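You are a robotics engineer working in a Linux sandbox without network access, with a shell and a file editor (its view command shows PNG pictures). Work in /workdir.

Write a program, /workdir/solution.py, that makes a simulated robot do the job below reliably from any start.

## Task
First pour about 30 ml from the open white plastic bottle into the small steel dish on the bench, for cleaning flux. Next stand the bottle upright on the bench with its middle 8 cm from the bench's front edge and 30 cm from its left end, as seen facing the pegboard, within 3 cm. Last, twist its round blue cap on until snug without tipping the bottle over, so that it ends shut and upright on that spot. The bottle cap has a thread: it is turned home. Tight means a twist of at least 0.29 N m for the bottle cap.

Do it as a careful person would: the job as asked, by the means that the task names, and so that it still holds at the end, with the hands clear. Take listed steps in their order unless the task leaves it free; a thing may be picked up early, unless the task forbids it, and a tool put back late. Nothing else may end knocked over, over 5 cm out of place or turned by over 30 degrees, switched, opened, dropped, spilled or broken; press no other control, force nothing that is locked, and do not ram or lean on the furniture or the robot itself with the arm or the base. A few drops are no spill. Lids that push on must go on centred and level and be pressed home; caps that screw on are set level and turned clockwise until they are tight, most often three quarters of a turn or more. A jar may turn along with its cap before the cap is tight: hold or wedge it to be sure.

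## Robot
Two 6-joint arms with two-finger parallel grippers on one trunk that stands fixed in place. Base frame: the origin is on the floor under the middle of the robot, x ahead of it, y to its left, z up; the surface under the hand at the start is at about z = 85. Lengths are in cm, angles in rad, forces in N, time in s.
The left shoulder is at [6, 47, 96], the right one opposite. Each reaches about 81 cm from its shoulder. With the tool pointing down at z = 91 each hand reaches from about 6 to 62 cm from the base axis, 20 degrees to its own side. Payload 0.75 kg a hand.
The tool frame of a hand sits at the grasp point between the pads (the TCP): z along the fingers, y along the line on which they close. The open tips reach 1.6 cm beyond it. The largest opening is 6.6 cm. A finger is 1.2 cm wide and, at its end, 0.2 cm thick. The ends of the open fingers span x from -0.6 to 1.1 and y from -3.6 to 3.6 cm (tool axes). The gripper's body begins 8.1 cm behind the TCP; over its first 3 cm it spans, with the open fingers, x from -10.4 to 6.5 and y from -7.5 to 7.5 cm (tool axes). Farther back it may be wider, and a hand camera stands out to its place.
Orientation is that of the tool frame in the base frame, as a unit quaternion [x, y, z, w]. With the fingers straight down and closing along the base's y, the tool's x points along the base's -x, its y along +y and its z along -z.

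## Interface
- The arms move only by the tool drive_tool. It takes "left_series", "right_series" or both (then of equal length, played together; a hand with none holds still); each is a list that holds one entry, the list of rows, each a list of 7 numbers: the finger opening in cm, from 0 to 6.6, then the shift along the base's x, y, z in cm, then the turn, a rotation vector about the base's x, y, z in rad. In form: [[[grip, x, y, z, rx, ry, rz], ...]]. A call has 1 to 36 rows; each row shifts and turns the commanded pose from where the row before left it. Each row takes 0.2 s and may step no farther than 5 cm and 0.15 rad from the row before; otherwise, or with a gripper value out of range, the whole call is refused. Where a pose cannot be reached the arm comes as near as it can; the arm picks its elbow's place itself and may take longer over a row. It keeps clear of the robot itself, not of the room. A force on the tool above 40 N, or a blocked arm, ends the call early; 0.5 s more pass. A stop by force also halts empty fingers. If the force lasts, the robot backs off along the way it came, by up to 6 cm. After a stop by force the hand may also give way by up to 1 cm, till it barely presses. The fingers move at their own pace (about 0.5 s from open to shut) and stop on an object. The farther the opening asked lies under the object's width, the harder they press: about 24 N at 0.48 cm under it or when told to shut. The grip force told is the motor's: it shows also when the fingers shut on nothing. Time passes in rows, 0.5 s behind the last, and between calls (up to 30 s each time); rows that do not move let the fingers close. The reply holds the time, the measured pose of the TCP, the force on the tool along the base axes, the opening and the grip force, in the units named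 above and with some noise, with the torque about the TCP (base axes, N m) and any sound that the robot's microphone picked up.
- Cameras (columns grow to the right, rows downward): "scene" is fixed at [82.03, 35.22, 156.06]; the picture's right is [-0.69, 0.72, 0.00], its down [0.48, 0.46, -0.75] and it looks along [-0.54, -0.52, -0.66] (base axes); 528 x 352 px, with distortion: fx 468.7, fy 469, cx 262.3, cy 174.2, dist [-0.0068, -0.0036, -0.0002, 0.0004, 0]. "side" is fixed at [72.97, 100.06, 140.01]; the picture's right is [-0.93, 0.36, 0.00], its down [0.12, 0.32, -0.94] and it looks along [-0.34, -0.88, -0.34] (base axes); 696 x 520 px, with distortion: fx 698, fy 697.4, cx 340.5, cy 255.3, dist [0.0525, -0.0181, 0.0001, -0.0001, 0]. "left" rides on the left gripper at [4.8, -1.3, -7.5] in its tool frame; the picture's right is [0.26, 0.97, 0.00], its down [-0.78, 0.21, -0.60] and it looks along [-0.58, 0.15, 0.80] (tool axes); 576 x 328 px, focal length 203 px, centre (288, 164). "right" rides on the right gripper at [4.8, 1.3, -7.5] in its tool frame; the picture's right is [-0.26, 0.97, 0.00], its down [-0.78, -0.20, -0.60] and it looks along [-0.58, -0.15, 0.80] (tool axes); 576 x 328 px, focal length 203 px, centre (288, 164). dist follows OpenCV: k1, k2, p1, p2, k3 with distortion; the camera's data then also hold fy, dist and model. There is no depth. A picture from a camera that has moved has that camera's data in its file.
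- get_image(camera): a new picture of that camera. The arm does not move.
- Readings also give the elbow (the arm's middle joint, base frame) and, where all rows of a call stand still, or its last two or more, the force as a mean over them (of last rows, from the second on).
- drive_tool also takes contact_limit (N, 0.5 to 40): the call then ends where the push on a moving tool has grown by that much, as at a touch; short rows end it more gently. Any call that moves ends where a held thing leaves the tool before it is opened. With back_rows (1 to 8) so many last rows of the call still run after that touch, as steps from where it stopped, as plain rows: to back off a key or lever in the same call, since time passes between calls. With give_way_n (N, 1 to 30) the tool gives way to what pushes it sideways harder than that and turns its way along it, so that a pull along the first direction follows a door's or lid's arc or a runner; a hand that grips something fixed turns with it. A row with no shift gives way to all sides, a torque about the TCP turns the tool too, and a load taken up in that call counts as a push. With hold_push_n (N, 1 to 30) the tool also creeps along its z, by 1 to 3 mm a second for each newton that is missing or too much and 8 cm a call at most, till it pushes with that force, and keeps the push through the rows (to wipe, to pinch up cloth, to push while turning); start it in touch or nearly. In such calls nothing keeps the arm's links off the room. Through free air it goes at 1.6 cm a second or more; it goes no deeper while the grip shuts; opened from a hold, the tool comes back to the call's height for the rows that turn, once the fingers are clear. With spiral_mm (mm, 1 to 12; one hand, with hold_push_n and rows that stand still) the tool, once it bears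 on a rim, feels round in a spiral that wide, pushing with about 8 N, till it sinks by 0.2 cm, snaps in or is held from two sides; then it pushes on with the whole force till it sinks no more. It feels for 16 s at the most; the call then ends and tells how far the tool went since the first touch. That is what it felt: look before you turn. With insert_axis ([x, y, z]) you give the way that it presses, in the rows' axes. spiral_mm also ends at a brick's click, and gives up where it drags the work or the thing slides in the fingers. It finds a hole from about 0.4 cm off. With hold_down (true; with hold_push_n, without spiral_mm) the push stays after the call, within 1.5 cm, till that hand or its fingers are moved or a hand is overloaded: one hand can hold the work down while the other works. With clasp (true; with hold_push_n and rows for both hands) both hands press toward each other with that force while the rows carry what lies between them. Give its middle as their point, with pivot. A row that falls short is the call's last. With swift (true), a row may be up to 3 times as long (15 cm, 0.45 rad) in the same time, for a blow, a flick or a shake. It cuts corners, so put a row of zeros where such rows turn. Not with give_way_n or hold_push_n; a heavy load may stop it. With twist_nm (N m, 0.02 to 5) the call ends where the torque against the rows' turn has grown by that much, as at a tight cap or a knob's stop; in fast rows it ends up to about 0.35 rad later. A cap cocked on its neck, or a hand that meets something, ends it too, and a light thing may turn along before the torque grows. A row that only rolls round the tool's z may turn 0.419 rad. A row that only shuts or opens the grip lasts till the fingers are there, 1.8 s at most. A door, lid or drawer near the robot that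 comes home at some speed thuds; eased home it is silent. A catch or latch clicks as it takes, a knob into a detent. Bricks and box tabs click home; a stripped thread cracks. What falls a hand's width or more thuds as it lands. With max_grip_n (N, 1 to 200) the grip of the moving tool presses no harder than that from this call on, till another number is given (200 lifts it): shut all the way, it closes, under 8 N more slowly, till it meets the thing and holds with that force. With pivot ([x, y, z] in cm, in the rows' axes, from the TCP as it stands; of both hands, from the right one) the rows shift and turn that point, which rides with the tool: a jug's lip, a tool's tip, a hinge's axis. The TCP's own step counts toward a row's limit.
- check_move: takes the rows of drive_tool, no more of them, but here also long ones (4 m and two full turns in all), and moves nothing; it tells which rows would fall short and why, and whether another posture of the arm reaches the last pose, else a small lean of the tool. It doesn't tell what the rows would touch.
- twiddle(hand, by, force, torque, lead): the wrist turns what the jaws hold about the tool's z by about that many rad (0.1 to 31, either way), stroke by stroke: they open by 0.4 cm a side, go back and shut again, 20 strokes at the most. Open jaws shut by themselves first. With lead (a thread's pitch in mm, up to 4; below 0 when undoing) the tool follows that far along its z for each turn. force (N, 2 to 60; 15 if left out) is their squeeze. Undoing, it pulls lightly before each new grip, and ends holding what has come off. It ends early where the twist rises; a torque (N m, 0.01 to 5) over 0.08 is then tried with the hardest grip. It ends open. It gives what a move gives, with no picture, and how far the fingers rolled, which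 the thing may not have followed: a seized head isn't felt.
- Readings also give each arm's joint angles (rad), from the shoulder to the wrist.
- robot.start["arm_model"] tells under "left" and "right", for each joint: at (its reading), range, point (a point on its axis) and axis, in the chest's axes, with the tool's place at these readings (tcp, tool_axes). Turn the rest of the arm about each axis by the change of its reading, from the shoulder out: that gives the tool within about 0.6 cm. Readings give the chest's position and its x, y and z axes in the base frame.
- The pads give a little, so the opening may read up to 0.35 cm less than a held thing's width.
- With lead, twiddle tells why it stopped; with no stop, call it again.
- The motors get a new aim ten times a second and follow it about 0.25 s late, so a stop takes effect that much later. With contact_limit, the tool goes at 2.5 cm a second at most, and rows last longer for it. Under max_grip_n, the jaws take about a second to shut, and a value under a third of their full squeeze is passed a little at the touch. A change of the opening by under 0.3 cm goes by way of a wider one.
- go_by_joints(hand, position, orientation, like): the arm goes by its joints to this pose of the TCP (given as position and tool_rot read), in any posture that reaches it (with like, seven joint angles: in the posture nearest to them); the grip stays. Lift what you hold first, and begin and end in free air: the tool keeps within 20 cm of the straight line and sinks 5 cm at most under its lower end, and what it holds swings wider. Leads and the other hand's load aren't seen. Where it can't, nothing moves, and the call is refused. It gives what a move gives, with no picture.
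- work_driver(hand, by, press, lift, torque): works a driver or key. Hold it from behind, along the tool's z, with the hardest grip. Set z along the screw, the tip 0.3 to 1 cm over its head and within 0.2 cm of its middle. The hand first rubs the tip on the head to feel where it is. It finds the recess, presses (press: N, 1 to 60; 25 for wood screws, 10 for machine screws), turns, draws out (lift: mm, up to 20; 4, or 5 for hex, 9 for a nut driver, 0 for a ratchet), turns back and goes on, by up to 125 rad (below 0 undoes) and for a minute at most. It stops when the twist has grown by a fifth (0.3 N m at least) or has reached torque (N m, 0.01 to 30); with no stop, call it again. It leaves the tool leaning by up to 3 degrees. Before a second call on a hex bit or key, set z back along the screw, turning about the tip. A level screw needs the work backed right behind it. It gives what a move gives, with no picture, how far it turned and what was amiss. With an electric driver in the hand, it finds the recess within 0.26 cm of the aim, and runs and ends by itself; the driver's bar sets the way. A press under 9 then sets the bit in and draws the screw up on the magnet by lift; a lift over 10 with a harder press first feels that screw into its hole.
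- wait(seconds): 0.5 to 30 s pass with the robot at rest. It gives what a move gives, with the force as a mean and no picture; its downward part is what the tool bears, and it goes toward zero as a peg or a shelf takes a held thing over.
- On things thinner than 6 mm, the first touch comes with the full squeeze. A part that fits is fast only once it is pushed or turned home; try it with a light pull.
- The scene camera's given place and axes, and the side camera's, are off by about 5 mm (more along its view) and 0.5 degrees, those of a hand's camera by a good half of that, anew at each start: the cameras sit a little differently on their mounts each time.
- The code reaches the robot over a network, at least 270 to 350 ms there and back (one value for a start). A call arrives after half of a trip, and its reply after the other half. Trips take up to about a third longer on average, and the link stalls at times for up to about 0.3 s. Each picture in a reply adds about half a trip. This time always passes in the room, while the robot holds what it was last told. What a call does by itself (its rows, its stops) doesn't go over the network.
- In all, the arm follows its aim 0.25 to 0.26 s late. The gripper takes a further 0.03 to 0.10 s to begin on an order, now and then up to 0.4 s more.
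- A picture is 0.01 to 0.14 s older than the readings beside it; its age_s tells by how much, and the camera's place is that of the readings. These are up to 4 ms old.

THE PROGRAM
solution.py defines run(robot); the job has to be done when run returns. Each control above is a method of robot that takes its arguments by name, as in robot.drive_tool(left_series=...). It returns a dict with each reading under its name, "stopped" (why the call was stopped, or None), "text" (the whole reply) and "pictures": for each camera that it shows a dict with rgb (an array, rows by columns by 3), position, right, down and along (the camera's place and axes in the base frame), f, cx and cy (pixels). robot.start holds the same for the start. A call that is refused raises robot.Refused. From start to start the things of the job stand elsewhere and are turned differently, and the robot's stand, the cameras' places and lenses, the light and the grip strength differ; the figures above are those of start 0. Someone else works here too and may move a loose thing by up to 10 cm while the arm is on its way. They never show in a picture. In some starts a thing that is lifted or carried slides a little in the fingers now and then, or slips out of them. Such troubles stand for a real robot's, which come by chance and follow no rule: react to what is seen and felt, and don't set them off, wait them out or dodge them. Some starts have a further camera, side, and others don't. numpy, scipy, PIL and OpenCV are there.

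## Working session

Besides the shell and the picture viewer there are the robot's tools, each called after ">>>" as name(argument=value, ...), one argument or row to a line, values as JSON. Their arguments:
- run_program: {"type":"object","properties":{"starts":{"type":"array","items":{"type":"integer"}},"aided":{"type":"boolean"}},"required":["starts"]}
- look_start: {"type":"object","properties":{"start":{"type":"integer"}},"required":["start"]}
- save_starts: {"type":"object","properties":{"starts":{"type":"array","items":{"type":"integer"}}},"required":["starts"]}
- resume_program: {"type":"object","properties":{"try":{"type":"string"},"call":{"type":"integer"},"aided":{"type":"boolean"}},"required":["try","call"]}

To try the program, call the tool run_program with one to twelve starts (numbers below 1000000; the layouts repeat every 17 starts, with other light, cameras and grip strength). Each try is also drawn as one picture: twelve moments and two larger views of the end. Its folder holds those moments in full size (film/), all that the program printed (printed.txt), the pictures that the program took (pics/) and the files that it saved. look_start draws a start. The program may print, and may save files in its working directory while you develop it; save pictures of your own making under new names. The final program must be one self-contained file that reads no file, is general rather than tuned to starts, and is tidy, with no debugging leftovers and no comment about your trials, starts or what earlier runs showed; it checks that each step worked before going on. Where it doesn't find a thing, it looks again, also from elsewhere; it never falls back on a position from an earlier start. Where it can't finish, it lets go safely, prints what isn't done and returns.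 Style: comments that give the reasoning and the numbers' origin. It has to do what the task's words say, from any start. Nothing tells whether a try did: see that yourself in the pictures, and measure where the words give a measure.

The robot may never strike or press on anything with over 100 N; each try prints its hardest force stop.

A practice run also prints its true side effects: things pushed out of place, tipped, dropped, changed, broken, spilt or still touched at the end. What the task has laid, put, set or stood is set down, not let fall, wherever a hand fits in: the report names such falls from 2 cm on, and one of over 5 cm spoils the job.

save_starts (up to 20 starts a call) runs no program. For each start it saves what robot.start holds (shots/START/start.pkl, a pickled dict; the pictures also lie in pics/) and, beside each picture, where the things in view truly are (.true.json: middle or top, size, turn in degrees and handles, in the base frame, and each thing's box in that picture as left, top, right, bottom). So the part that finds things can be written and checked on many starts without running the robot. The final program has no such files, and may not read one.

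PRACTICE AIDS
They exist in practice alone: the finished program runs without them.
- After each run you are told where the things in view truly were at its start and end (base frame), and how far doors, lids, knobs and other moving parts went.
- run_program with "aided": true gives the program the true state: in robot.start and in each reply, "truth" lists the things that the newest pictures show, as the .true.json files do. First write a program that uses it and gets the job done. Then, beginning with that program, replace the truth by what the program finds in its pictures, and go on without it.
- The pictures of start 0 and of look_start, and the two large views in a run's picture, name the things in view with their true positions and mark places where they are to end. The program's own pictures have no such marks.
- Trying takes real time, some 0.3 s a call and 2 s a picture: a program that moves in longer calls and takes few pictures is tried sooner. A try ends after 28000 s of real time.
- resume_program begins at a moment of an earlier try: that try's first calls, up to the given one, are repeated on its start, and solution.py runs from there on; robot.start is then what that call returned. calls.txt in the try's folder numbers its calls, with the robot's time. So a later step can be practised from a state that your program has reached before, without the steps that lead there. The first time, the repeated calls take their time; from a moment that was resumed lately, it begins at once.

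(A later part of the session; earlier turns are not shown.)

View /workdir/runs/023_start12/film.png

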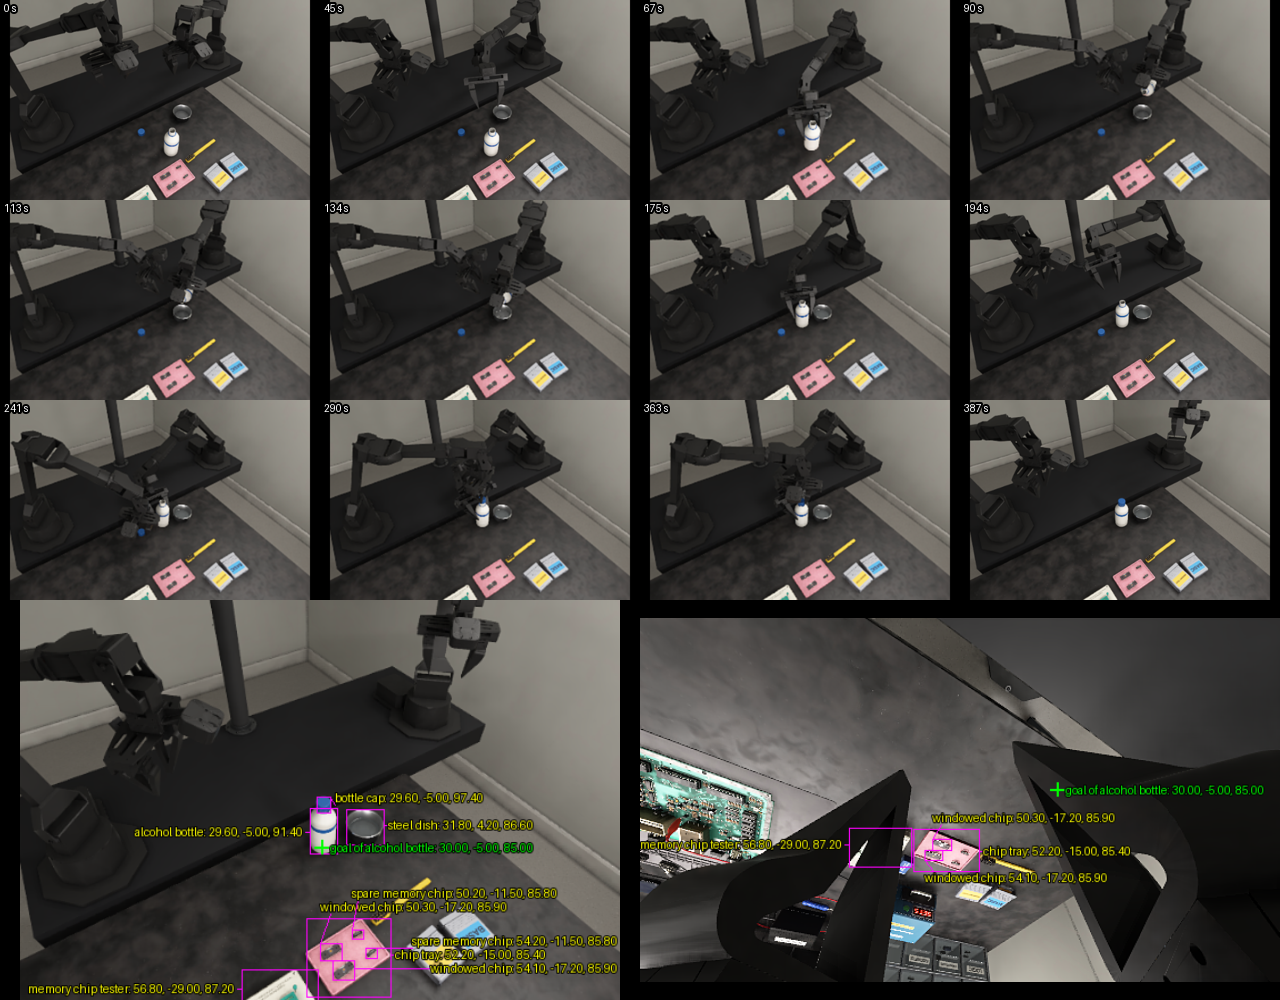

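```bash
cd /workdir && cat dev.sh mk.sh && wc -l dev/*.py && cat dev/a_head.py dev/b_arm.py
```

```text
#!/bin/sh
cd /workdir; ./mk.sh a_head c_view d_shape d2_bench b_arm f_job z_dev
#!/bin/sh
# ./mk.sh part... -> solution.py
cd /workdir/dev; for p in "$@"; do cat $p.py; done > ../solution.py; python3 -m py_compile ../solution.py
    66 dev/a_head.py
   315 dev/b_arm.py
    66 dev/c_view.py
    47 dev/cal.py
    71 dev/d2_bench.py
   221 dev/d_shape.py
    34 dev/data.py
    27 dev/e1.py
    21 dev/e10.py
    27 dev/e11.py
    20 dev/e12.py
    21 dev/e13.py
    12 dev/e14.py
    26 dev/e15.py
    13 dev/e16.py
    14 dev/e17.py
    21 dev/e2.py
    14 dev/e3.py
    18 dev/e4.py
    80 dev/e5.py
    12 dev/e6.py
    11 dev/e7.py
    31 dev/e8.py
    16 dev/e9.py
   764 dev/f_job.py
    26 dev/fric.py
    20 dev/jl.py
    17 dev/jm.py
     6 dev/lg.py
    82 dev/lib0.py
    20 dev/lv.py
    10 dev/margins.py
    18 dev/mont.py
    22 dev/reach.py
    14 dev/reach2.py
    25 dev/reach3.py
    13 dev/rect.py
    22 dev/rig_dev.py
    29 dev/stiff.py
     6 dev/sub.py
    54 dev/x_seat.py
    35 dev/z_dev.py
  2387 total
"""Pour 30 ml from the bottle into the dish, stand the bottle on its spot, and screw its cap on."""
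from collections import namedtuple
from itertools import product

import cv2
import numpy as np
from scipy.spatial.transform import Rotation

POUR_ML = 30.0                     # these five come from the task; lengths are in cm throughout
FROM_FRONT, FROM_END = 8.0, 30.0
TIGHT_NM = 0.29
BENCH_Z = 85.0

UP = np.array([0.0, 0.0, 1.0])
DEG = np.pi / 180


class Trouble(Exception):
    """A step did not work, and trying again did not help."""


def unit(v):
    return np.asarray(v, float) / np.linalg.norm(v)


def dot(a, b):
    return np.einsum("...k,...k", a, b)


def turn(vector):
    return cv2.Rodrigues(np.asarray(vector, float))[0]


def turn_of(matrix):
    return Rotation.from_matrix(matrix).as_rotvec()


def turn_between(a, b):
    """The smallest turn that takes the direction a to b."""
    axis = np.cross(a, b)
    size = np.linalg.norm(axis)
    return turn(axis / size * np.arctan2(size, a @ b)) if size > 1e-9 else np.eye(3)


def angle_between(a, b):
    return np.arctan2(np.linalg.norm(np.cross(a, b)), a @ b)


def heading(azimuth):
    return np.array([np.cos(azimuth), np.sin(azimuth), 0.0])


def aim(azimuth, pitch):
    """Tool axes with the fingers towards `azimuth`, `pitch` below level, closing level."""
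    ahead = heading(azimuth)
    z = ahead * np.cos(pitch) - UP * np.sin(pitch)
    x = -ahead * np.sin(pitch) - UP * np.cos(pitch)
    return np.column_stack([x, np.cross(z, x), z])


def eased(steps):
    """Fractions from 0 to 1 that start and end gently; the longest step is 1.5 / steps."""
    t = np.linspace(0, 1, steps + 1)
    return t * t * (3 - 2 * t)


# ---------------------------------------------------------------- arms

JOINTS = [0, 1, 3, 4, 5, 6]        # the readings list a seventh joint that never moves
# Dry friction leaves each joint a dead band (rad, full width; measured by slow sweeps to and fro).
DEAD_BAND = np.array([0.006, 0.042, 0.013, 0.006, 0.012, 0.006])
# A step back by this much more frees each joint for sure, though its dead band varies.
BACK_OFF = np.array([0.006, 0.015, 0.014, 0.008, 0.010, 0.008])
# Joint ranges, less a margin. Elbow and wrist stay 0.25 rad from straight: there the arm is
# singular, and stalls.
JOINT_LOW = np.array([-2.9, -1.7, 0.44, -2.85, 0.25, -2.9])
JOINT_HIGH = np.array([2.9, 1.15, 2.9, 2.85, 2.12, 2.9])
BENT = np.array([0, 0.4, 1.4, 0, 0, 0])    # a posture with both links pointing forward, to solve from
OPEN, TIPS = 6.6, 1.6              # the widest opening, and how far the tips reach beyond the TCP
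# Balls that fill the hand's given spans: x, y beyond the pad, z and radius for each finger and its
# rail, then x, y, z and radius for the motor, the camera's mount and the wrist.
FINGER = np.array([[0.3, 0.1, 0.9, 0.8], [0.3, 0.7, -2, 1.6], [0, 1.5, -6, 2.4], [-0.5, 1.7, -10, 2.5]])
PALM = np.array([[2.5, 0, -11, 4], [-3, 0, -12, 3.5], [-7.4, 0, -11, 3], [0, 0, -17, 4]])


def gap(balls, others):
    """The least distance between two sets of balls."""
    return np.min(np.linalg.norm(balls[:, None, :3] - others[:, :3], axis=-1) - balls[:, 3:] - others[:, 3])


class Arm:
    """One arm: its kinematics, and moves that make up for the joints' dead bands."""

    def __init__(self, rig, side):
        self.rig, self.side = rig, side
        start = rig.robot.start
        model = start["arm_model"][side]
        chest = np.array(start["chest position"])
        self.at = np.array(model["at"])[JOINTS]
        self.points = np.array(model["point"])[JOINTS] + chest
        self.axes = np.array([unit(a) for a in np.array(model["axis"])[JOINTS]])
        self.tcp = np.array(model["tcp"]) + chest
        self.tool = Rotation.from_matrix(np.array(model["tool_axes"]).T).as_matrix()
        self.shoulder = self.points[1]
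        self.bent = self.chain(BENT)
        self.lead = np.zeros(6)    # how far each joint's aim lies ahead of it, within its dead band
        self.grip = OPEN
        self.lean = np.eye(3)      # how the tool truly leans against its reading
        # The tool's axes as commanded. Only a turn about this very z leaves the other joints still.
        # The arms start aimed straight down, and sag a little from that.
        self.told = aim(0, np.pi / 2)
        if np.linalg.norm(turn_of(self.pose[1] @ self.told.T)) > 0.06:
            self.told = self.pose[1]
        self.camera = (start["pictures"][side]["position"] - self.pose[0]) @ self.pose[1]
        self.mount = np.zeros(3)   # how far the camera truly sits from that given place (tool axes)
        self.shape = self.held = self.width = None      # what the hand holds, its pose in tool axes, its width

    def reading(self, name):
        return np.array(self.rig.last[f"{self.side}_{name}"])

    @property
    def joints(self):
        return self.reading("joint angles")[JOINTS]

    @property
    def pose(self):
        return self.reading("position"), self.lean @ Rotation.from_quat(self.reading("tool_rot")).as_matrix()

    @property
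    def opening(self):
        return float(self.reading("opening"))

    @property
    def carried(self):
        place, rot = self.pose
        return Seen(place + rot @ self.held.foot, rot @ self.held.axis, self.held.match)

    def carrying(self, foot, axis, rot):
        """The pose, turned about like `rot`, that brings the held thing to this foot and axis."""
        rot = turn_between(rot @ self.held.axis, axis) @ rot
        return foot - rot @ self.held.foot, rot

    def down(self, place, roll=0.0):
        """Tool axes that point down at `place` with the last joint at `roll`."""
        return aim(self.azimuth_to(place) - roll, np.pi / 2)

    def level(self, seen):
        """Learn the tool's true lean from a thing that this hand's camera saw standing. Gives it upright."""
        place, change = self.pose[0], turn_between(seen.axis, UP)
        self.lean = change @ self.lean
        return Seen(place + change @ (seen.foot - place), UP, seen.match)

    def azimuth_to(self, point):
        return np.arctan2(point[1] - self.shoulder[1], point[0] - self.shoulder[0])

    def chain(self, q):
        """TCP, tool axes, and each joint's point and axis at the joint angles q."""
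        rot, shift, points, axes = np.eye(3), np.zeros(3), [], []
        for point, axis, angle in zip(self.points, self.axes, q - self.at):
            points.append(rot @ point + shift)
            axes.append(rot @ axis)
            step = turn(axis * angle)
            shift = shift + rot @ (point - step @ point)
            rot = rot @ step
        return rot @ self.tcp + shift, rot @ self.tool, points, axes

    def solve(self, place, rot):
        """Joint angles for a tool pose (elbow up, wrist bent forward), or None if out of reach."""
        tcp0, rot0, points, axes = self.bent
        rot = self.lean.T @ rot
        upper, fore = points[2] - points[1], points[4] - points[2]
        a, b = np.linalg.norm(upper), np.linalg.norm(fore)
        wrist = place - rot @ rot0.T @ (tcp0 - points[4]) - self.shoulder
        reach = np.linalg.norm(wrist)
        if not 10 < reach < a + b:
            return None

        def rise(v):
            return np.arctan2(v[2], np.hypot(v[0], v[1]))

        q = np.zeros(6)
        q[0] = axes[0][2] * (np.arctan2(wrist[1], wrist[0]) - np.arctan2(fore[1], fore[0]))
        q[1] = rise(upper) - rise(wrist) - np.arccos((a * a + reach ** 2 - b * b) / (2 * a * reach))
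        q[2] = rise(fore) - rise(wrist) + np.arccos((b * b + reach ** 2 - a * a) / (2 * b * reach)) - q[1]
        q += BENT
        rest = rot0 @ self.chain(q)[1].T @ rot @ rot0.T
        basis = np.column_stack([axes[3], axes[4], np.cross(axes[3], axes[4])])
        q[3:] = Rotation.from_matrix(basis.T @ rest @ basis).as_euler("XYX")
        return q if np.all((q > JOINT_LOW) & (q < JOINT_HIGH)) else None

    def body(self, joints):
        """Balls round forearm and hand, and round what it holds, at these joint angles."""
        place, rot, points, _ = self.chain(joints)
        finger = FINGER + [0, (self.width if self.held else self.grip) / 2, 0, 0]
        hand = np.vstack([finger, finger * [1, -1, 1, 1], PALM] + ([self.shape.balls(*self.held[:2])] if self.held else []))
        hand[:, :3] = place + hand[:, :3] @ (self.lean @ rot).T
        return np.vstack([hand, np.column_stack([np.linspace(points[4], points[2], 6), np.full(6, 4.0)])])

    def room(self, poses, obstacles):
        """The least gap to the obstacles at all these poses; there is none at a pose out of reach."""
        joints = [self.solve(*pose) for pose in poses]
        return min(-np.inf if q is None else gap(self.body(q), obstacles) for q in joints)

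    def ease(self, poses):
        """How far (rad) the joints stay from their limits at all these poses; negative if one is out of reach."""
        joints = [self.solve(*pose) for pose in poses]
        if any(q is None for q in joints):
            return -np.inf
        return min(np.min(joints - JOINT_LOW), np.min(JOINT_HIGH - joints))

    def drive(self, rows, **options):
        """Play rows of [x, y, z, rx, ry, rz]. Tells whether a stop that the options ask for came."""
        rows = [[float(self.grip)] + [float(v) for v in row] for row in rows]
        for first in range(0, len(rows), 36):
            some = rows[first:first + 36]
            stopped = self.rig.call("drive_tool", **{self.side + "_series": [some]}, **options)["stopped"]
            for row in some:
                self.told = turn(row[4:]) @ self.told
            if stopped:            # after a stop the robot aims at where the tool is
                self.told, self.lead = self.lean.T @ self.pose[1], np.zeros(6)
            if self.held and self.opening < self.width - 0.8:
                self.held = None
                raise Trouble(f"the {self.shape.name} left the {self.side} hand")
            if stopped and not options:
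                raise Trouble(f"the {self.side} arm was {stopped}")
            if stopped:
                return True
        return False

    def follow(self, path):
        """Follow joint angles, one set a row. A joint that turns back is first led across its dead band."""
        half = DEAD_BAND / 2
        lead = self.lead
        poses = [self.chain(path[0] + lead)[:2]]
        for before, after in zip(path, path[1:]):
            # Tenfold, so that a move of 4 mrad, a little over the joints' scatter, crosses the widest band.
            lead = np.clip(lead + 10 * (after - before), -half, half)
            poses.append(self.chain(after + lead)[:2])
        rows = []
        for (p0, r0), (p1, r1) in zip(poses, poses[1:]):
            row = np.r_[p1 - p0, turn_of(r1 @ r0.T)]
            parts = int(max(np.linalg.norm(row[:3]) / 4.8, np.linalg.norm(row[3:]) / 0.145)) + 1
            rows += [row / parts] * parts
        self.lead = lead
        self.drive(rows)

    def rest(self):
        """Take the lead off the joints. Left on, it makes them creep by some mm in ten seconds."""
        (p0, r0), (p1, r1) = self.chain(self.here + self.lead)[:2], self.chain(self.here)[:2]
        self.lead = np.zeros(6)
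        self.drive([np.r_[p1 - p0, turn_of(r1 @ r0.T)]])

    def reach(self, place, rot):
        """Joint angles for a pose. At the end of the arm's reach the tool leans outwards, as little as will do."""
        across = heading(self.azimuth_to(place) - np.pi / 2)
        for angle in np.arange(0, 20, 0.25) * DEG:
            joints = self.solve(place, turn(across * angle) @ rot)
            if joints is not None:
                return joints
        raise Trouble(f"the {self.side} arm cannot reach {np.round(place, 1)}")

    @property
    def here(self):
        """The present joint angles; solved from the pose where that works, as it is read more finely."""
        joints = self.solve(*self.pose)
        return self.joints if joints is None or abs(joints - self.joints).max() > 0.1 else joints

    def line(self, place, rot, step=2.5, step_turn=0.08):
        """Move straight, by at most `step` cm and `step_turn` rad a row."""
        p0, r0 = self.pose
        spin = turn_of(rot @ r0.T)
        rows = 1.5 * max(np.linalg.norm(place - p0) / step, np.linalg.norm(spin) / step_turn)
        path = [self.reach(p0 + (place - p0) * t, turn(spin * t) @ r0) for t in eased(int(rows) + 1)[1:]]
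        self.follow([self.here] + path)

    def swing(self, joints):
        """Move through free air by the joints, which keeps the wrist from its straight posture."""
        start = self.here
        step, step_turn = (2, 0.06) if self.held and self.shape is BOTTLE else (3.5, 0.13)     # lest it slop
        poses = [self.chain(q) for q in np.linspace(start, joints, 11)]
        rows = 15 * max(max(np.linalg.norm(b[0] - a[0]) / step, np.linalg.norm(turn_of(b[1] @ a[1].T)) / step_turn)
                        for a, b in zip(poses, poses[1:]))
        self.follow([start + (joints - start) * t for t in eased(int(rows) + 1)])

    def settle(self, place, rot, within=0.1):
        """Come to a pose exactly. Each joint backs off and comes again from the same side, that of a
        descent: then friction leaves the same rest each time, and the next try takes it up."""
        goal = self.reach(place, rot)
        away = np.where(goal - self.reach(place - UP, rot) > -0.002, BACK_OFF, -BACK_OFF)
        if np.linalg.norm(place - self.pose[0]) > 1:
            self.line(place + 0.5 * UP, rot, step=1.5)
        too_high = 0
        for _ in range(5):
            self.follow([self.here] + [goal + away * share for share in (1, 1, 1, 0.5, 0.2, 0)])
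            off = (place - self.pose[0]) * [1, 1, 0.5]      # height matters least
            too_high += off[2] < -0.12                      # twice, and the hand rests on something
            self.rig.note('   settle', self.side, place - self.pose[0], turn_of(rot @ self.pose[1].T) / DEG)  # DEV
            if too_high > 1 or np.linalg.norm(off) < within and np.linalg.norm(turn_of(rot @ self.pose[1].T)) < DEG:
                break

    def roll(self, angle, step=0.25, **options):
        """Turn the tool about its z: clockwise from above when it points down."""
        rows = int(abs(angle) / step) + 1
        self.lead[5] = np.sign(angle) * DEAD_BAND[5] / 2
        return self.drive([np.r_[0, 0, 0, self.told[:, 2] * angle / rows]] * rows, **options)

    def rise(self, height, step=2.5):
        place, rot = self.pose
        self.line(place + UP * height, rot, step)

    def sink(self, most):
        """Go down till something bears the hand, and tell whether that came within `most` cm.

        Friction hides a light touch from the force reading, but the soft arm then stops sinking.
        """
        for count in range(int(most / 0.3) + 1):
            before = self.pose[0][2]
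            self.rise(-0.3)
            if count and before - self.pose[0][2] < 0.11:
                return True
        return False

    def jaws(self, opening):
        self.grip, self.held = opening, None
        self.drive([np.zeros(6)] * 2)

    def take(self, shape, foot):
        """Shut the jaws on a thing that was seen standing between them."""
        self.jaws(0)
        # The pads give by up to 0.35 cm.
        if not -0.6 < self.opening - 2 * shape.radius < 0.3:
            raise Trouble(f"the {self.side} hand missed the {shape.name}")
        place, rot = self.pose
        # The jaws bring it to their middle.
        self.shape, self.width = shape, self.opening
        self.held = Seen((foot - place) @ rot * [1, 0, 1], UP @ rot, shape.sure)
        self.check_hold(lean=1.5 * DEG)

    def check_hold(self, ignore=0.0, view=None, **doubt):
        """See how the held thing sits now, and tell how far it has slid. Less than `ignore` cm is not noted."""
        view, (foot, axis, _), (place, rot) = view or self.view(), self.carried, self.pose
        seen = self.shape.fit(view, foot, axis, **doubt)
        if seen.match < 0.9 * self.held.match:     # it may have turned between the pads, or sunk
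            turned = [turn(rot[:, 1] * angle * DEG) for angle in (-20, -10, 0, 10, 20)]
            others = [self.shape.fit(view, place + r @ (foot - place) - UP * drop, r @ axis)
                      for r in turned for drop in (0, 0.7, 1.4, 2.1)]
            other = max(others, key=lambda other: other.match)
            seen = other if other.match > 1.15 * seen.match else seen
        slid = max(np.linalg.norm(seen.foot - foot + (seen.axis - axis) * up) for up in (0, self.shape.height))
        self.rig.note('  hold', self.side, (seen.foot - place) @ rot, seen.axis @ rot, seen.match, 'slid', slid, self.rig.tell(self.shape))  # DEV
        if seen.match < self.shape.sure:
            raise Trouble(f"the {self.shape.name} cannot be made out in the {self.side} hand")
        if slid > ignore:
            self.held = Seen((seen.foot - place) @ rot, seen.axis @ rot, seen.match)
        return slid

    def view(self):
        place, rot = self.pose
        view = View(self.rig.picture(self.side), (place, rot, self.opening))
        view.eye = place + self.lean @ (view.eye - place) + rot @ self.mount
        view.axes = view.axes @ self.lean.T
        return view

    def calibrate(self, sightings):
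        """Find the tool's true lean and the camera's true place from looks at one point.

        A sighting is the tool's pose and the point in its axes. The point stays where it is,
        so looks from two heights show the lean, and looks at two rolls the camera's place.
        """
        rows, targets = [np.diag([0, 0, 0, 1 / (5 * DEG), 1 / (5 * DEG), 1 / 0.4, 1 / 0.4])], [np.zeros(7)]
        for place, rot, local in sightings:
            offset, sight = rot @ local, rot @ (local - self.camera)
            distance, along = np.linalg.norm(sight), np.outer(unit(sight), unit(sight))
            # The direction is good to a pixel, the distance only to a few per cent.
            weight = (np.eye(3) - along) / (0.005 * distance) + along / (0.002 * distance ** 2)
            rows.append(weight @ np.column_stack([np.eye(3), np.cross(offset, np.eye(3)[:2]).T, -rot[:, :2]]))
            targets.append(weight @ (place + offset))
        point, lean, mount = np.split(np.linalg.lstsq(np.vstack(rows), np.concatenate(targets), rcond=None)[0], [3, 5])
        self.rig.note('  calibrate', point, lean / DEG, mount, (np.vstack(rows) @ np.r_[point, lean, mount] - np.concatenate(targets))[7:])  # DEV
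        self.lean, self.mount = turn(np.r_[lean, 0]) @ self.lean, self.mount + np.r_[mount, 0]
        return point
```

```bash
cd /workdir && sed -n 1,420p dev/f_job.py
```

```text
# ---------------------------------------------------------------- the job

# Pairs of places from which the left and the right hand's cameras overlook the bench.
LOOKOUTS = [([24, 20, 113], [25, -20, 113]), ([30, 6, 113], [30, -32, 113]), ([28, 34, 113], [32, -4, 113])]
WORKPLACE = (np.array([38.0, 0.0]), 36)    # middle and radius of what both hands reach
# The left hand's two holds on the bottle, as pitch and height. The first keeps the hand above the
# dish. The second is flatter, so that the right hand can turn over the neck.
CARRY, STEADY = (28 * DEG, 6.3), (14 * DEG, 5.8)
ML_PER_RAD = 370           # near level, what the bottle gives for more tilt: the moment of the surface about the lip
ENOUGH_ML = POUR_ML - 5
CROWDED = 8.7              # nearer to the bottle's axis, the gripper's body (6.5 cm) does not pass the neck
CAP_OPEN = 4.8             # a cm to spare on either side of the cap
WOUND_BACK, WOUND_UP = -2.6, 2.7           # the right wrist's roll at the start and the end of a stroke


def apart(a, b):
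    return np.hypot(a[0] - b[0], a[1] - b[1])


class Job:
    def __init__(self, robot):
        self.robot, self.last = robot, robot.start
        self.left, self.right = Arm(self, "left"), Arm(self, "right")
        self.fixed = [name for name in ("scene", "side") if name in robot.start["pictures"]]
        self.places = {}           # where each thing was last seen standing
        self.spots = {}            # where the bottle is to stand, as each fixed camera sees it
        self.spot = None           # and as the left arm reads it
        self.pitch = CARRY[0]      # the pitch of the left hand's present hold
        self.cramped = False       # whether the right hand found no room at the cap
        self.mouth = None          # where the right arm reads the bottle's mouth
        self.poured, self.stands, self.cap_on, self.tight = 0.0, False, False, False

    def call(self, name, **arguments):
        self.last = getattr(self.robot, name)(**arguments)
        return self.last

    def picture(self, camera):
        return self.robot.get_image(camera=camera)["pictures"][camera]

    # ------------------------------------------------------------ room to move

    def in_the_way(self, arm, but=None):
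        """Balls round the other arm and round the things that stand on the bench."""
        other = self.right if arm is self.left else self.left
        taken = [hand.shape.name for hand in (arm, other) if hand.held]
        return np.vstack([other.body(other.here)] + [shape.balls(foot) for shape, foot in self.places.items()
                                                     if shape is not but and shape.name not in taken])

    def travel(self, arm, place, rot):
        """Swing to a pose; with the shoulder raised on the way, if it passes too near to something."""
        obstacles, start, goal = self.in_the_way(arm), arm.here, arm.reach(place, rot)
        up = np.array([0, -0.22, 0, 0, 0, 0])      # this lifts the hand by about 10 cm

        def room(joints):
            balls = arm.body(joints)
            return min(gap(balls, obstacles), np.min(balls[:, 2] - balls[:, 3]) - BENCH_Z)

        def merit(route):
            return min(needed, *(room(q) for a, b in zip([start] + route, route) for q in np.linspace(a, b, 10)))

        needed = min(3, room(start), room(goal)) - 0.5
        routes = [[goal], [(start + goal) / 2 + up, goal], [start + up, goal], [goal + up, goal], [start + up, goal + up, goal]]
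        route = max(routes, key=merit)
        if len(route) > 1 or merit(route) < 1: self.note('  travel', arm.side, place, needed, [round(float(merit(r)), 1) for r in routes])  # DEV
        for joints in route:
            arm.swing(joints)

    def park(self, arm):
        """Take a hand to its own side: high up if it is empty, low over the bench if it holds the cap."""
        place = np.array([36, 24, 91] if arm.held else [23, 30, 111]) * [1, np.sign(arm.shoulder[1]), 1]
        if np.linalg.norm(arm.pose[0] - place) > 3:
            self.travel(arm, place, arm.down(place))

    # ------------------------------------------------------------ finding things

    def look_round(self, lookouts):
        """Move the empty hands to a pair of lookouts; gives the views of all cameras that are free."""
        views = {}
        for arm, place in zip((self.left, self.right), np.array(lookouts, float)):
            pose = place, aim(-0.2 * np.sign(arm.shoulder[1]), 92 * DEG)
            if not arm.held and arm.room([pose], self.in_the_way(arm)) > 3:
                self.travel(arm, *pose)
                views[arm.side] = arm.view()
        return {name: View(self.picture(name)) for name in self.fixed} | views

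    def candidates(self, shape, views):
        """Where a thing may stand, those places first on which several views agree."""
        finds = [[find for find in shape.search(view, *WORKPLACE) if find.match > 0.6 * shape.sure] for view in views.values()]
        ranked = []
        for find in sum(finds, []):        # the fixed cameras come first, and give the better place
            if all(apart(find.foot, foot) > 5 for _, foot in ranked):
                votes = [max([0] + [other.match for other in some if apart(other.foot, find.foot) < 5]) for some in finds]
                ranked.append((np.linalg.norm(votes), np.r_[find.foot[:2], BENCH_Z]))
        ranked.sort(key=lambda entry: -entry[0])
        self.note(' candidates', shape.name, *[np.r_[foot[:2], votes] for votes, foot in ranked[:3]], self.tell(shape))  # DEV
        return [foot for votes, foot in ranked[:3] if votes > shape.sure]

    def spot_by(self, view):
        """The bottle's spot by the bench's edges in one view, in which the things must not pass for an edge."""
        feet, screens = [], []
        for shape, place in self.places.items():
            seen = shape.find(view, place, 4.5)
            feet.append(seen.foot if seen else place)
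            screens += list(shape.balls(feet[-1], margin=1.2 if seen else 3))
        view.screens = screens
        if not view.hand:
            view.screens += [ball + [0, 0, 0, 1] for arm in (self.left, self.right) for ball in arm.body(arm.here)]
        return spot_in(view, np.array(feet))

    def survey(self):
        """Find the three things and the bottle's spot, looking from further places while one is missing."""
        for lookouts in LOOKOUTS:
            missing = [shape for shape in (BOTTLE, DISH, CAP) if shape not in self.places]
            if not missing and self.spot is not None:
                return
            views = self.look_round(lookouts)
            for shape in missing:
                self.places.update({shape: foot for foot in self.candidates(shape, views)[:1]})
            for name, view in views.items():
                if self.places and name not in self.spots and (name in self.fixed or self.spot is None):
                    spot = self.spot_by(view)
                    self.note(' edges', name, spot)  # DEV
                    if spot is not None and name in self.fixed:
                        self.spots[name] = spot
                    if self.spot is None:
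                        self.spot = spot

    def guesses(self, shape):
        if shape in self.places:
            yield self.places.pop(shape)
        for lookouts in LOOKOUTS:
            yield from self.candidates(shape, self.look_round(lookouts))

    def locate(self, shape, look):
        """Find a thing close up, as someone may have moved it. `look` brings a camera to a guess."""
        for guess in self.guesses(shape):
            for _ in range(3):
                self.places[shape] = guess
                try:
                    seen = look(guess)
                finally:
                    del self.places[shape]
                self.note(' locate', shape.name, guess, *(seen or ()), self.tell(shape))  # DEV
                if seen is None:
                    break
                moved, guess = apart(seen.foot, guess), np.r_[seen.foot[:2], BENCH_Z]
                if moved < 4:
                    self.places[shape] = guess
                    return seen
        raise Trouble(f"the {shape.name} is not to be found")

    def way_to_spot(self):
        """The shift from the standing bottle to its spot, if a fixed camera shows the bottle.

        Such a camera may be off by 3 cm, but it is off alike for the bottle and for the edges.
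        """
        for name, spot in self.spots.items():
            view = View(self.picture(name))
            seen = BOTTLE.find(view, self.places[BOTTLE], 4.5)
            self.note(' spot', name, seen and seen.foot, seen and seen.match, spot, 'arm', self.places[BOTTLE], self.tell(BOTTLE))  # DEV
            if seen:
                return spot - view.at_height(seen.foot, BENCH_Z)
        return None

    # ------------------------------------------------------------ lifting and setting down

    def lift(self, arm, height):
        """Raise the held thing's foot by `height`, looking at each step whether it comes along."""
        floor, slid = arm.carried.foot[2], 0.0
        for step in (1.0, 1.0, 1.3, 1.8, 1.8, 1.8):
            missing = floor + height - arm.carried.foot[2]
            if missing > 0.5:
                arm.rise(min(step, missing), step=1)
                before = arm.held
                arm.check_hold(ignore=0.15)
                slid += np.linalg.norm(arm.held.foot - before.foot + (arm.held.axis - before.axis) * arm.shape.height / 2)
                if slid > 0.7:
                    raise Trouble(f"the {arm.shape.name} slides in the {arm.side} hand")

    def set_down(self, arm, foot, rot):
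        """Stand the held thing on the bench at `foot`, and open the hand."""
        arm.settle(*arm.carrying(foot + UP * 1.2, UP, rot), within=0.25)
        if not arm.sink(3):
            raise Trouble(f"the {arm.shape.name} does not come to rest on the bench")
        arm.rest()
        stood = arm.carried.foot
        self.note(' down', stood, arm.carried.axis[:2] / DEG, self.tell(arm.shape))  # DEV
        return stood

    # ------------------------------------------------------------ the bottle

    def way_to_bottle(self, foot, hold):
        """The left hand's poses on its way to the bottle: a look from above, then three ever nearer."""
        pitch, height = hold
        obstacles = self.in_the_way(self.left, but=BOTTLE)

        def way(azimuth):
            ahead = heading(azimuth)
            return [(foot + UP * 18 - ahead * 9, aim(azimuth, 50 * DEG))] + [
                (foot + UP * (height + up) - ahead * back, aim(azimuth, pitch)) for back, up in ((8, 3.5), (4.5, 0.7), (0, 0))]

        def merit(azimuth):
            poses = way(azimuth)
            ease = self.left.ease(poses + [(poses[-1][0] + UP * 7, poses[-1][1])])
            return 8 * min(ease, 0.35) + 2 * min(self.left.room(poses, obstacles), 2.5) - abs(azimuth + 20 * DEG)

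        azimuth = max(np.arange(-120, 41, 5) * DEG, key=merit)
        if merit(azimuth) == -np.inf:
            raise Trouble("the bottle is out of the left hand's reach")
        self.note('  way', azimuth / DEG, self.left.ease(way(azimuth)), self.left.room(way(azimuth), obstacles))  # DEV
        return azimuth, way(azimuth)

    def grasp_bottle(self, hold):
        left = self.left

        def look(guess):
            self.travel(left, *self.way_to_bottle(guess, hold)[1][0])
            return BOTTLE.find(left.view(), guess, 13)

        def see_again():
            again = BOTTLE.find(left.view(), seen.foot, 2)
            self.note(' near', left.pose[0], again and (again.foot, again.axis[:2] / DEG, again.match), self.tell(BOTTLE))  # DEV
            if again is None:
                raise Trouble("the bottle is no longer before the left hand")
            return again

        left.grip = OPEN
        self.park(self.right)
        seen = self.locate(BOTTLE, look)
        to_spot = self.way_to_spot()
        way = self.way_to_bottle(seen.foot, hold)[1]
        (far, near, at), rot = [place - seen.foot for place, _ in way[1:]], way[-1][1]
        self.travel(left, seen.foot + far, rot)
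        seen = left.level(see_again())
        left.settle(seen.foot + near, rot, within=0.15)
        seen = left.level(see_again())
        left.line(seen.foot + at, rot, step=1)
        seen = see_again()
        if abs((seen.foot - left.pose[0]) @ rot[:, 1]) > 0.2:      # or one pad would push it over
            left.settle(seen.foot + at, rot, within=0.15)
        self.places[BOTTLE], self.pitch = seen.foot, hold[0]
        left.take(BOTTLE, seen.foot)
        # The bottle is now midway between the pads. If it looks otherwise, the camera is off by that.
        off = (left.held.foot + left.held.axis * hold[1]) * [0, 1, 0]
        left.mount, left.held = left.mount - off, left.held._replace(foot=left.held.foot - off)
        self.places[BOTTLE] = left.carried.foot
        if to_spot is not None:
            self.spot = self.places[BOTTLE] + to_spot

    def take_bottle(self):
        """Pick the bottle up till its foot is well over the dish."""
        self.grasp_bottle(CARRY)
        self.stands = False
        self.lift(self.left, 5.5)

    def carry_bottle(self, place):
        """Bring the bottle upright over a place. Gives where its foot would stand, and the tool's axes."""
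        left = self.left
        foot = np.r_[place[:2], self.places[BOTTLE][2]]
        rot = aim(self.way_to_bottle(foot, CARRY)[0], self.pitch)
        self.travel(left, *left.carrying(foot + UP * 5.5, UP, rot))
        left.check_hold()
        return foot, rot

    def stand_bottle(self, place):
        self.places[BOTTLE] = self.set_down(self.left, *self.carry_bottle(place))
        self.release_bottle()

    def release_bottle(self):
        """Open the left hand, see that the bottle stays standing, and draw back."""
        left = self.left
        left.jaws(OPEN)
        seen = BOTTLE.find(left.view(), self.places[BOTTLE], 2)
        self.withdraw_left()
        if seen is None:
            raise Trouble("the bottle does not stand where it was put")
        self.places[BOTTLE] = seen.foot

    def withdraw_left(self):
        place, rot = self.left.pose
        for back, up in ((8, 3.5), (6, 6), (3, 9)):
            pose = place - back * unit(rot[:, 2] * [1, 1, 0]) + UP * up, rot
            if self.left.ease([pose]) > 0:
                self.left.line(*pose, step=1.5)
                break
        self.park(self.left)

    # ------------------------------------------------------------ pouring

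    def pouring(self, dish, azimuth, tilt, above=0.0):
        """The left hand's pose with the bottle tilted towards `azimuth` and its lip over the dish."""
        ahead = heading(azimuth)
        axis, under = UP * np.cos(tilt) + ahead * np.sin(tilt), ahead * np.cos(tilt) - UP * np.sin(tilt)
        # The lip is 3.2 cm over the rim, which the shoulder then clears by 1.4 cm; while the bottle is
        # steeper, it is as high as keeps the foot 3 cm over the bench. The stream arcs forward by up to
        # 2.5 cm, and the last drops run back along the neck as far.
        height = max(6.5, 3 + 12.5 * axis[2] - 1.5 * under[2]) + above
        lip = dish + UP * height - 0.4 * ahead
        foot = lip - BOTTLE.height * axis - BODY[-1][0] * under
        return self.left.carrying(foot, axis, aim(azimuth, self.pitch + tilt))

    def way_to_pour(self, dish):
        """The direction in which to pour, and the pose from which the right camera watches from the side."""
        left, right = self.left, self.right

        def poses(azimuth):
            return [self.pouring(dish, azimuth, tilt * DEG, above) for tilt, above in ((30, 3), (65, 2.5), (72, 0), (95, 0))]

        def watching(azimuth, pitch, distance):
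            # From 39 degrees up, the near rim leaves the far wall's foot free, and the neck its lower half.
            # The hand turns 10 degrees aside, so that the bottle shows between its fingers.
            rot = aim(azimuth + 10 * DEG, pitch)
            return dish + UP * 1.5 - distance * aim(azimuth, 39 * DEG)[:, 2] - rot @ right.camera, rot

        def merit(option):
            azimuth, pitch, distance = option
            pose = watching(*option)
            return (20 * min(right.ease([pose]), 0.15) + 3 * min(right.room([pose], taken), 3.5) - distance / 3
                    - 5 * pitch - 2 * abs(azimuth - along - np.pi / 2))

        radial = left.azimuth_to(dish)
        along = max(radial + np.arange(-60, 61, 5) * DEG, key=lambda a: 5 * min(left.ease(poses(a)), 0.2) - abs(a - radial))
        taken = np.vstack([left.body(left.reach(*pose)) for pose in poses(along)])
        best = max(product(right.azimuth_to(dish) + np.arange(-45, 31, 15) * DEG, np.arange(50, 76, 6) * DEG,
                           (23, 26, 29, 33)), key=merit)
        self.note(' pour plan', radial / DEG, along / DEG, left.ease(poses(along)), best[0] / DEG, best[1] / DEG, best[2], right.room([watching(*best)], taken))  # DEV
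        if merit(best) == -np.inf:
            raise Trouble("the dish is out of reach")
        return along, watching(*best)

    def watch(self, dish):
        """A new view of the dish, which only the arm's creep has shifted in the picture."""
        view = self.right.view()
        seen = DISH_RIM.pull(view, dish.foot, dish.axis, shift=0.1, lean=0.1 * DEG, reach=0.3)
        if seen.match < DISH_RIM.sure:
            raise Trouble("the dish is no longer under the bottle")
        return view, seen

    def aim_lip(self, dish, azimuth):
        """Where the dish stands by the left arm's readings, which differ from the right's by up to 3 cm.

        The right camera sees both the dish and the bottle, tilted too little to pour.
        """
        left = self.left
        target = np.r_[dish.foot[:2], self.places[BOTTLE][2]]
        for above in (2.5, 1.0):
            left.line(*self.pouring(target, azimuth, 64 * DEG, above), step=1.5, step_turn=0.06)
            left.rest()
            left.check_hold(ignore=0.3)
            (view, dish), carried = self.watch(dish), left.carried
            shifts = [dish.foot - target + np.array(step) for step in product((-2, -1, 0, 1, 2), (-2, -1, 0, 1, 2), (-0.7, 0.7))]
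            seen = max((BOTTLE.pull(view, carried.foot + shift, carried.axis) for shift in shifts), key=lambda s: s.match)
            seen = BOTTLE.fit(view, seen.foot, seen.axis)
            self.note(' lip', dish.foot, dish.match, carried.foot + BOTTLE.height * carried.axis, seen.foot + BOTTLE.height * seen.axis, seen.match, np.arccos(seen.axis @ dish.axis) / DEG, np.arccos(carried.axis[2]) / DEG, self.tell(BOTTLE), self.tell(DISH))  # DEV
            if seen.match < 0.5 * BOTTLE.sure or angle_between(seen.axis, carried.axis) > 12 * DEG:     # the hands hide half of it
                raise Trouble("the bottle cannot be made out over the dish")
            target = dish.foot + carried.foot - seen.foot + BOTTLE.height * (carried.axis - seen.axis)
        return target

    def trickle(self, dish, target, azimuth):
        """Tilt on by small steps, till the level in the dish shows that it is enough."""
        left, tilt, already = self.left, 71 * DEG, self.poured
        view, dish = self.watch(dish)
        first = level_in(view, dish)
        try:
            while self.poured < POUR_ML - 4:       # that much still runs before the stream is cut
                if tilt > 95 * DEG:
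                    raise Trouble("no liquid is seen to rise in the dish")
                left.line(*self.pouring(target, azimuth, tilt), step=1, step_turn=0.03)
                left.rest()
                left.check_hold(ignore=0.5)
                view, dish = self.watch(dish)
                self.poured = already + volume(first, level_in(view, dish))
                self.note(' tilt', tilt / DEG, np.arccos(left.carried.axis[2]) / DEG, first, self.poured, dish.match, self.tell(BOTTLE))  # DEV
                # Half of what is missing, but enough to keep the stream from dying and dribbling.
                tilt += np.clip(0.5 * (POUR_ML - self.poured) / ML_PER_RAD, 0.4 * DEG, 1.4 * DEG)
        finally:
            if left.held:
                left.line(*self.pouring(target, azimuth, 60 * DEG, 1), step=1.5)       # briskly, to cut the stream off
        self.call("wait", seconds=1.5)
        self.poured = already + volume(first, level_in(*self.watch(dish)))
        self.note(' poured', self.poured)  # DEV

    def pour(self):
        left, right = self.left, self.right
        azimuth = None

        def look(guess):
            nonlocal azimuth
            self.park(right)
            azimuth, watching = self.way_to_pour(guess)
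            self.travel(left, *self.pouring(guess, azimuth, 30 * DEG, 3))
            self.travel(right, *watching)
            right.rest()
            left.check_hold(ignore=0.3)
            return (DISH_NEAR if self.poured < 3 else DISH_RIM).find(right.view(), guess, 13)

        self.tag = 'grasp'  # DEV
        self.take_bottle()
        self.tag = 'dish'  # DEV
        dish = right.level(self.locate(DISH, look))
        target = self.aim_lip(dish, azimuth)
        self.tag = 'pour'  # DEV
        self.trickle(dish, target, azimuth)
        self.park(right)
        left.line(*self.pouring(target, azimuth, 30 * DEG, 3), step=1.5, step_turn=0.06)
        self.places[DISH] = np.r_[target[:2], BENCH_Z]
        if self.poured < ENOUGH_ML:
            raise Trouble(f"the dish holds only {self.poured:.0f} ml")

    # ------------------------------------------------------------ standing it on its spot

    def near_spot(self):
        """The spot itself, or a place up to 1.5 cm from it if the dish or the right arm's reach asks for that."""
        def room(place):
            return gap(BOTTLE.balls(place), DISH.balls(self.places[DISH]))

        def merit(place):
```

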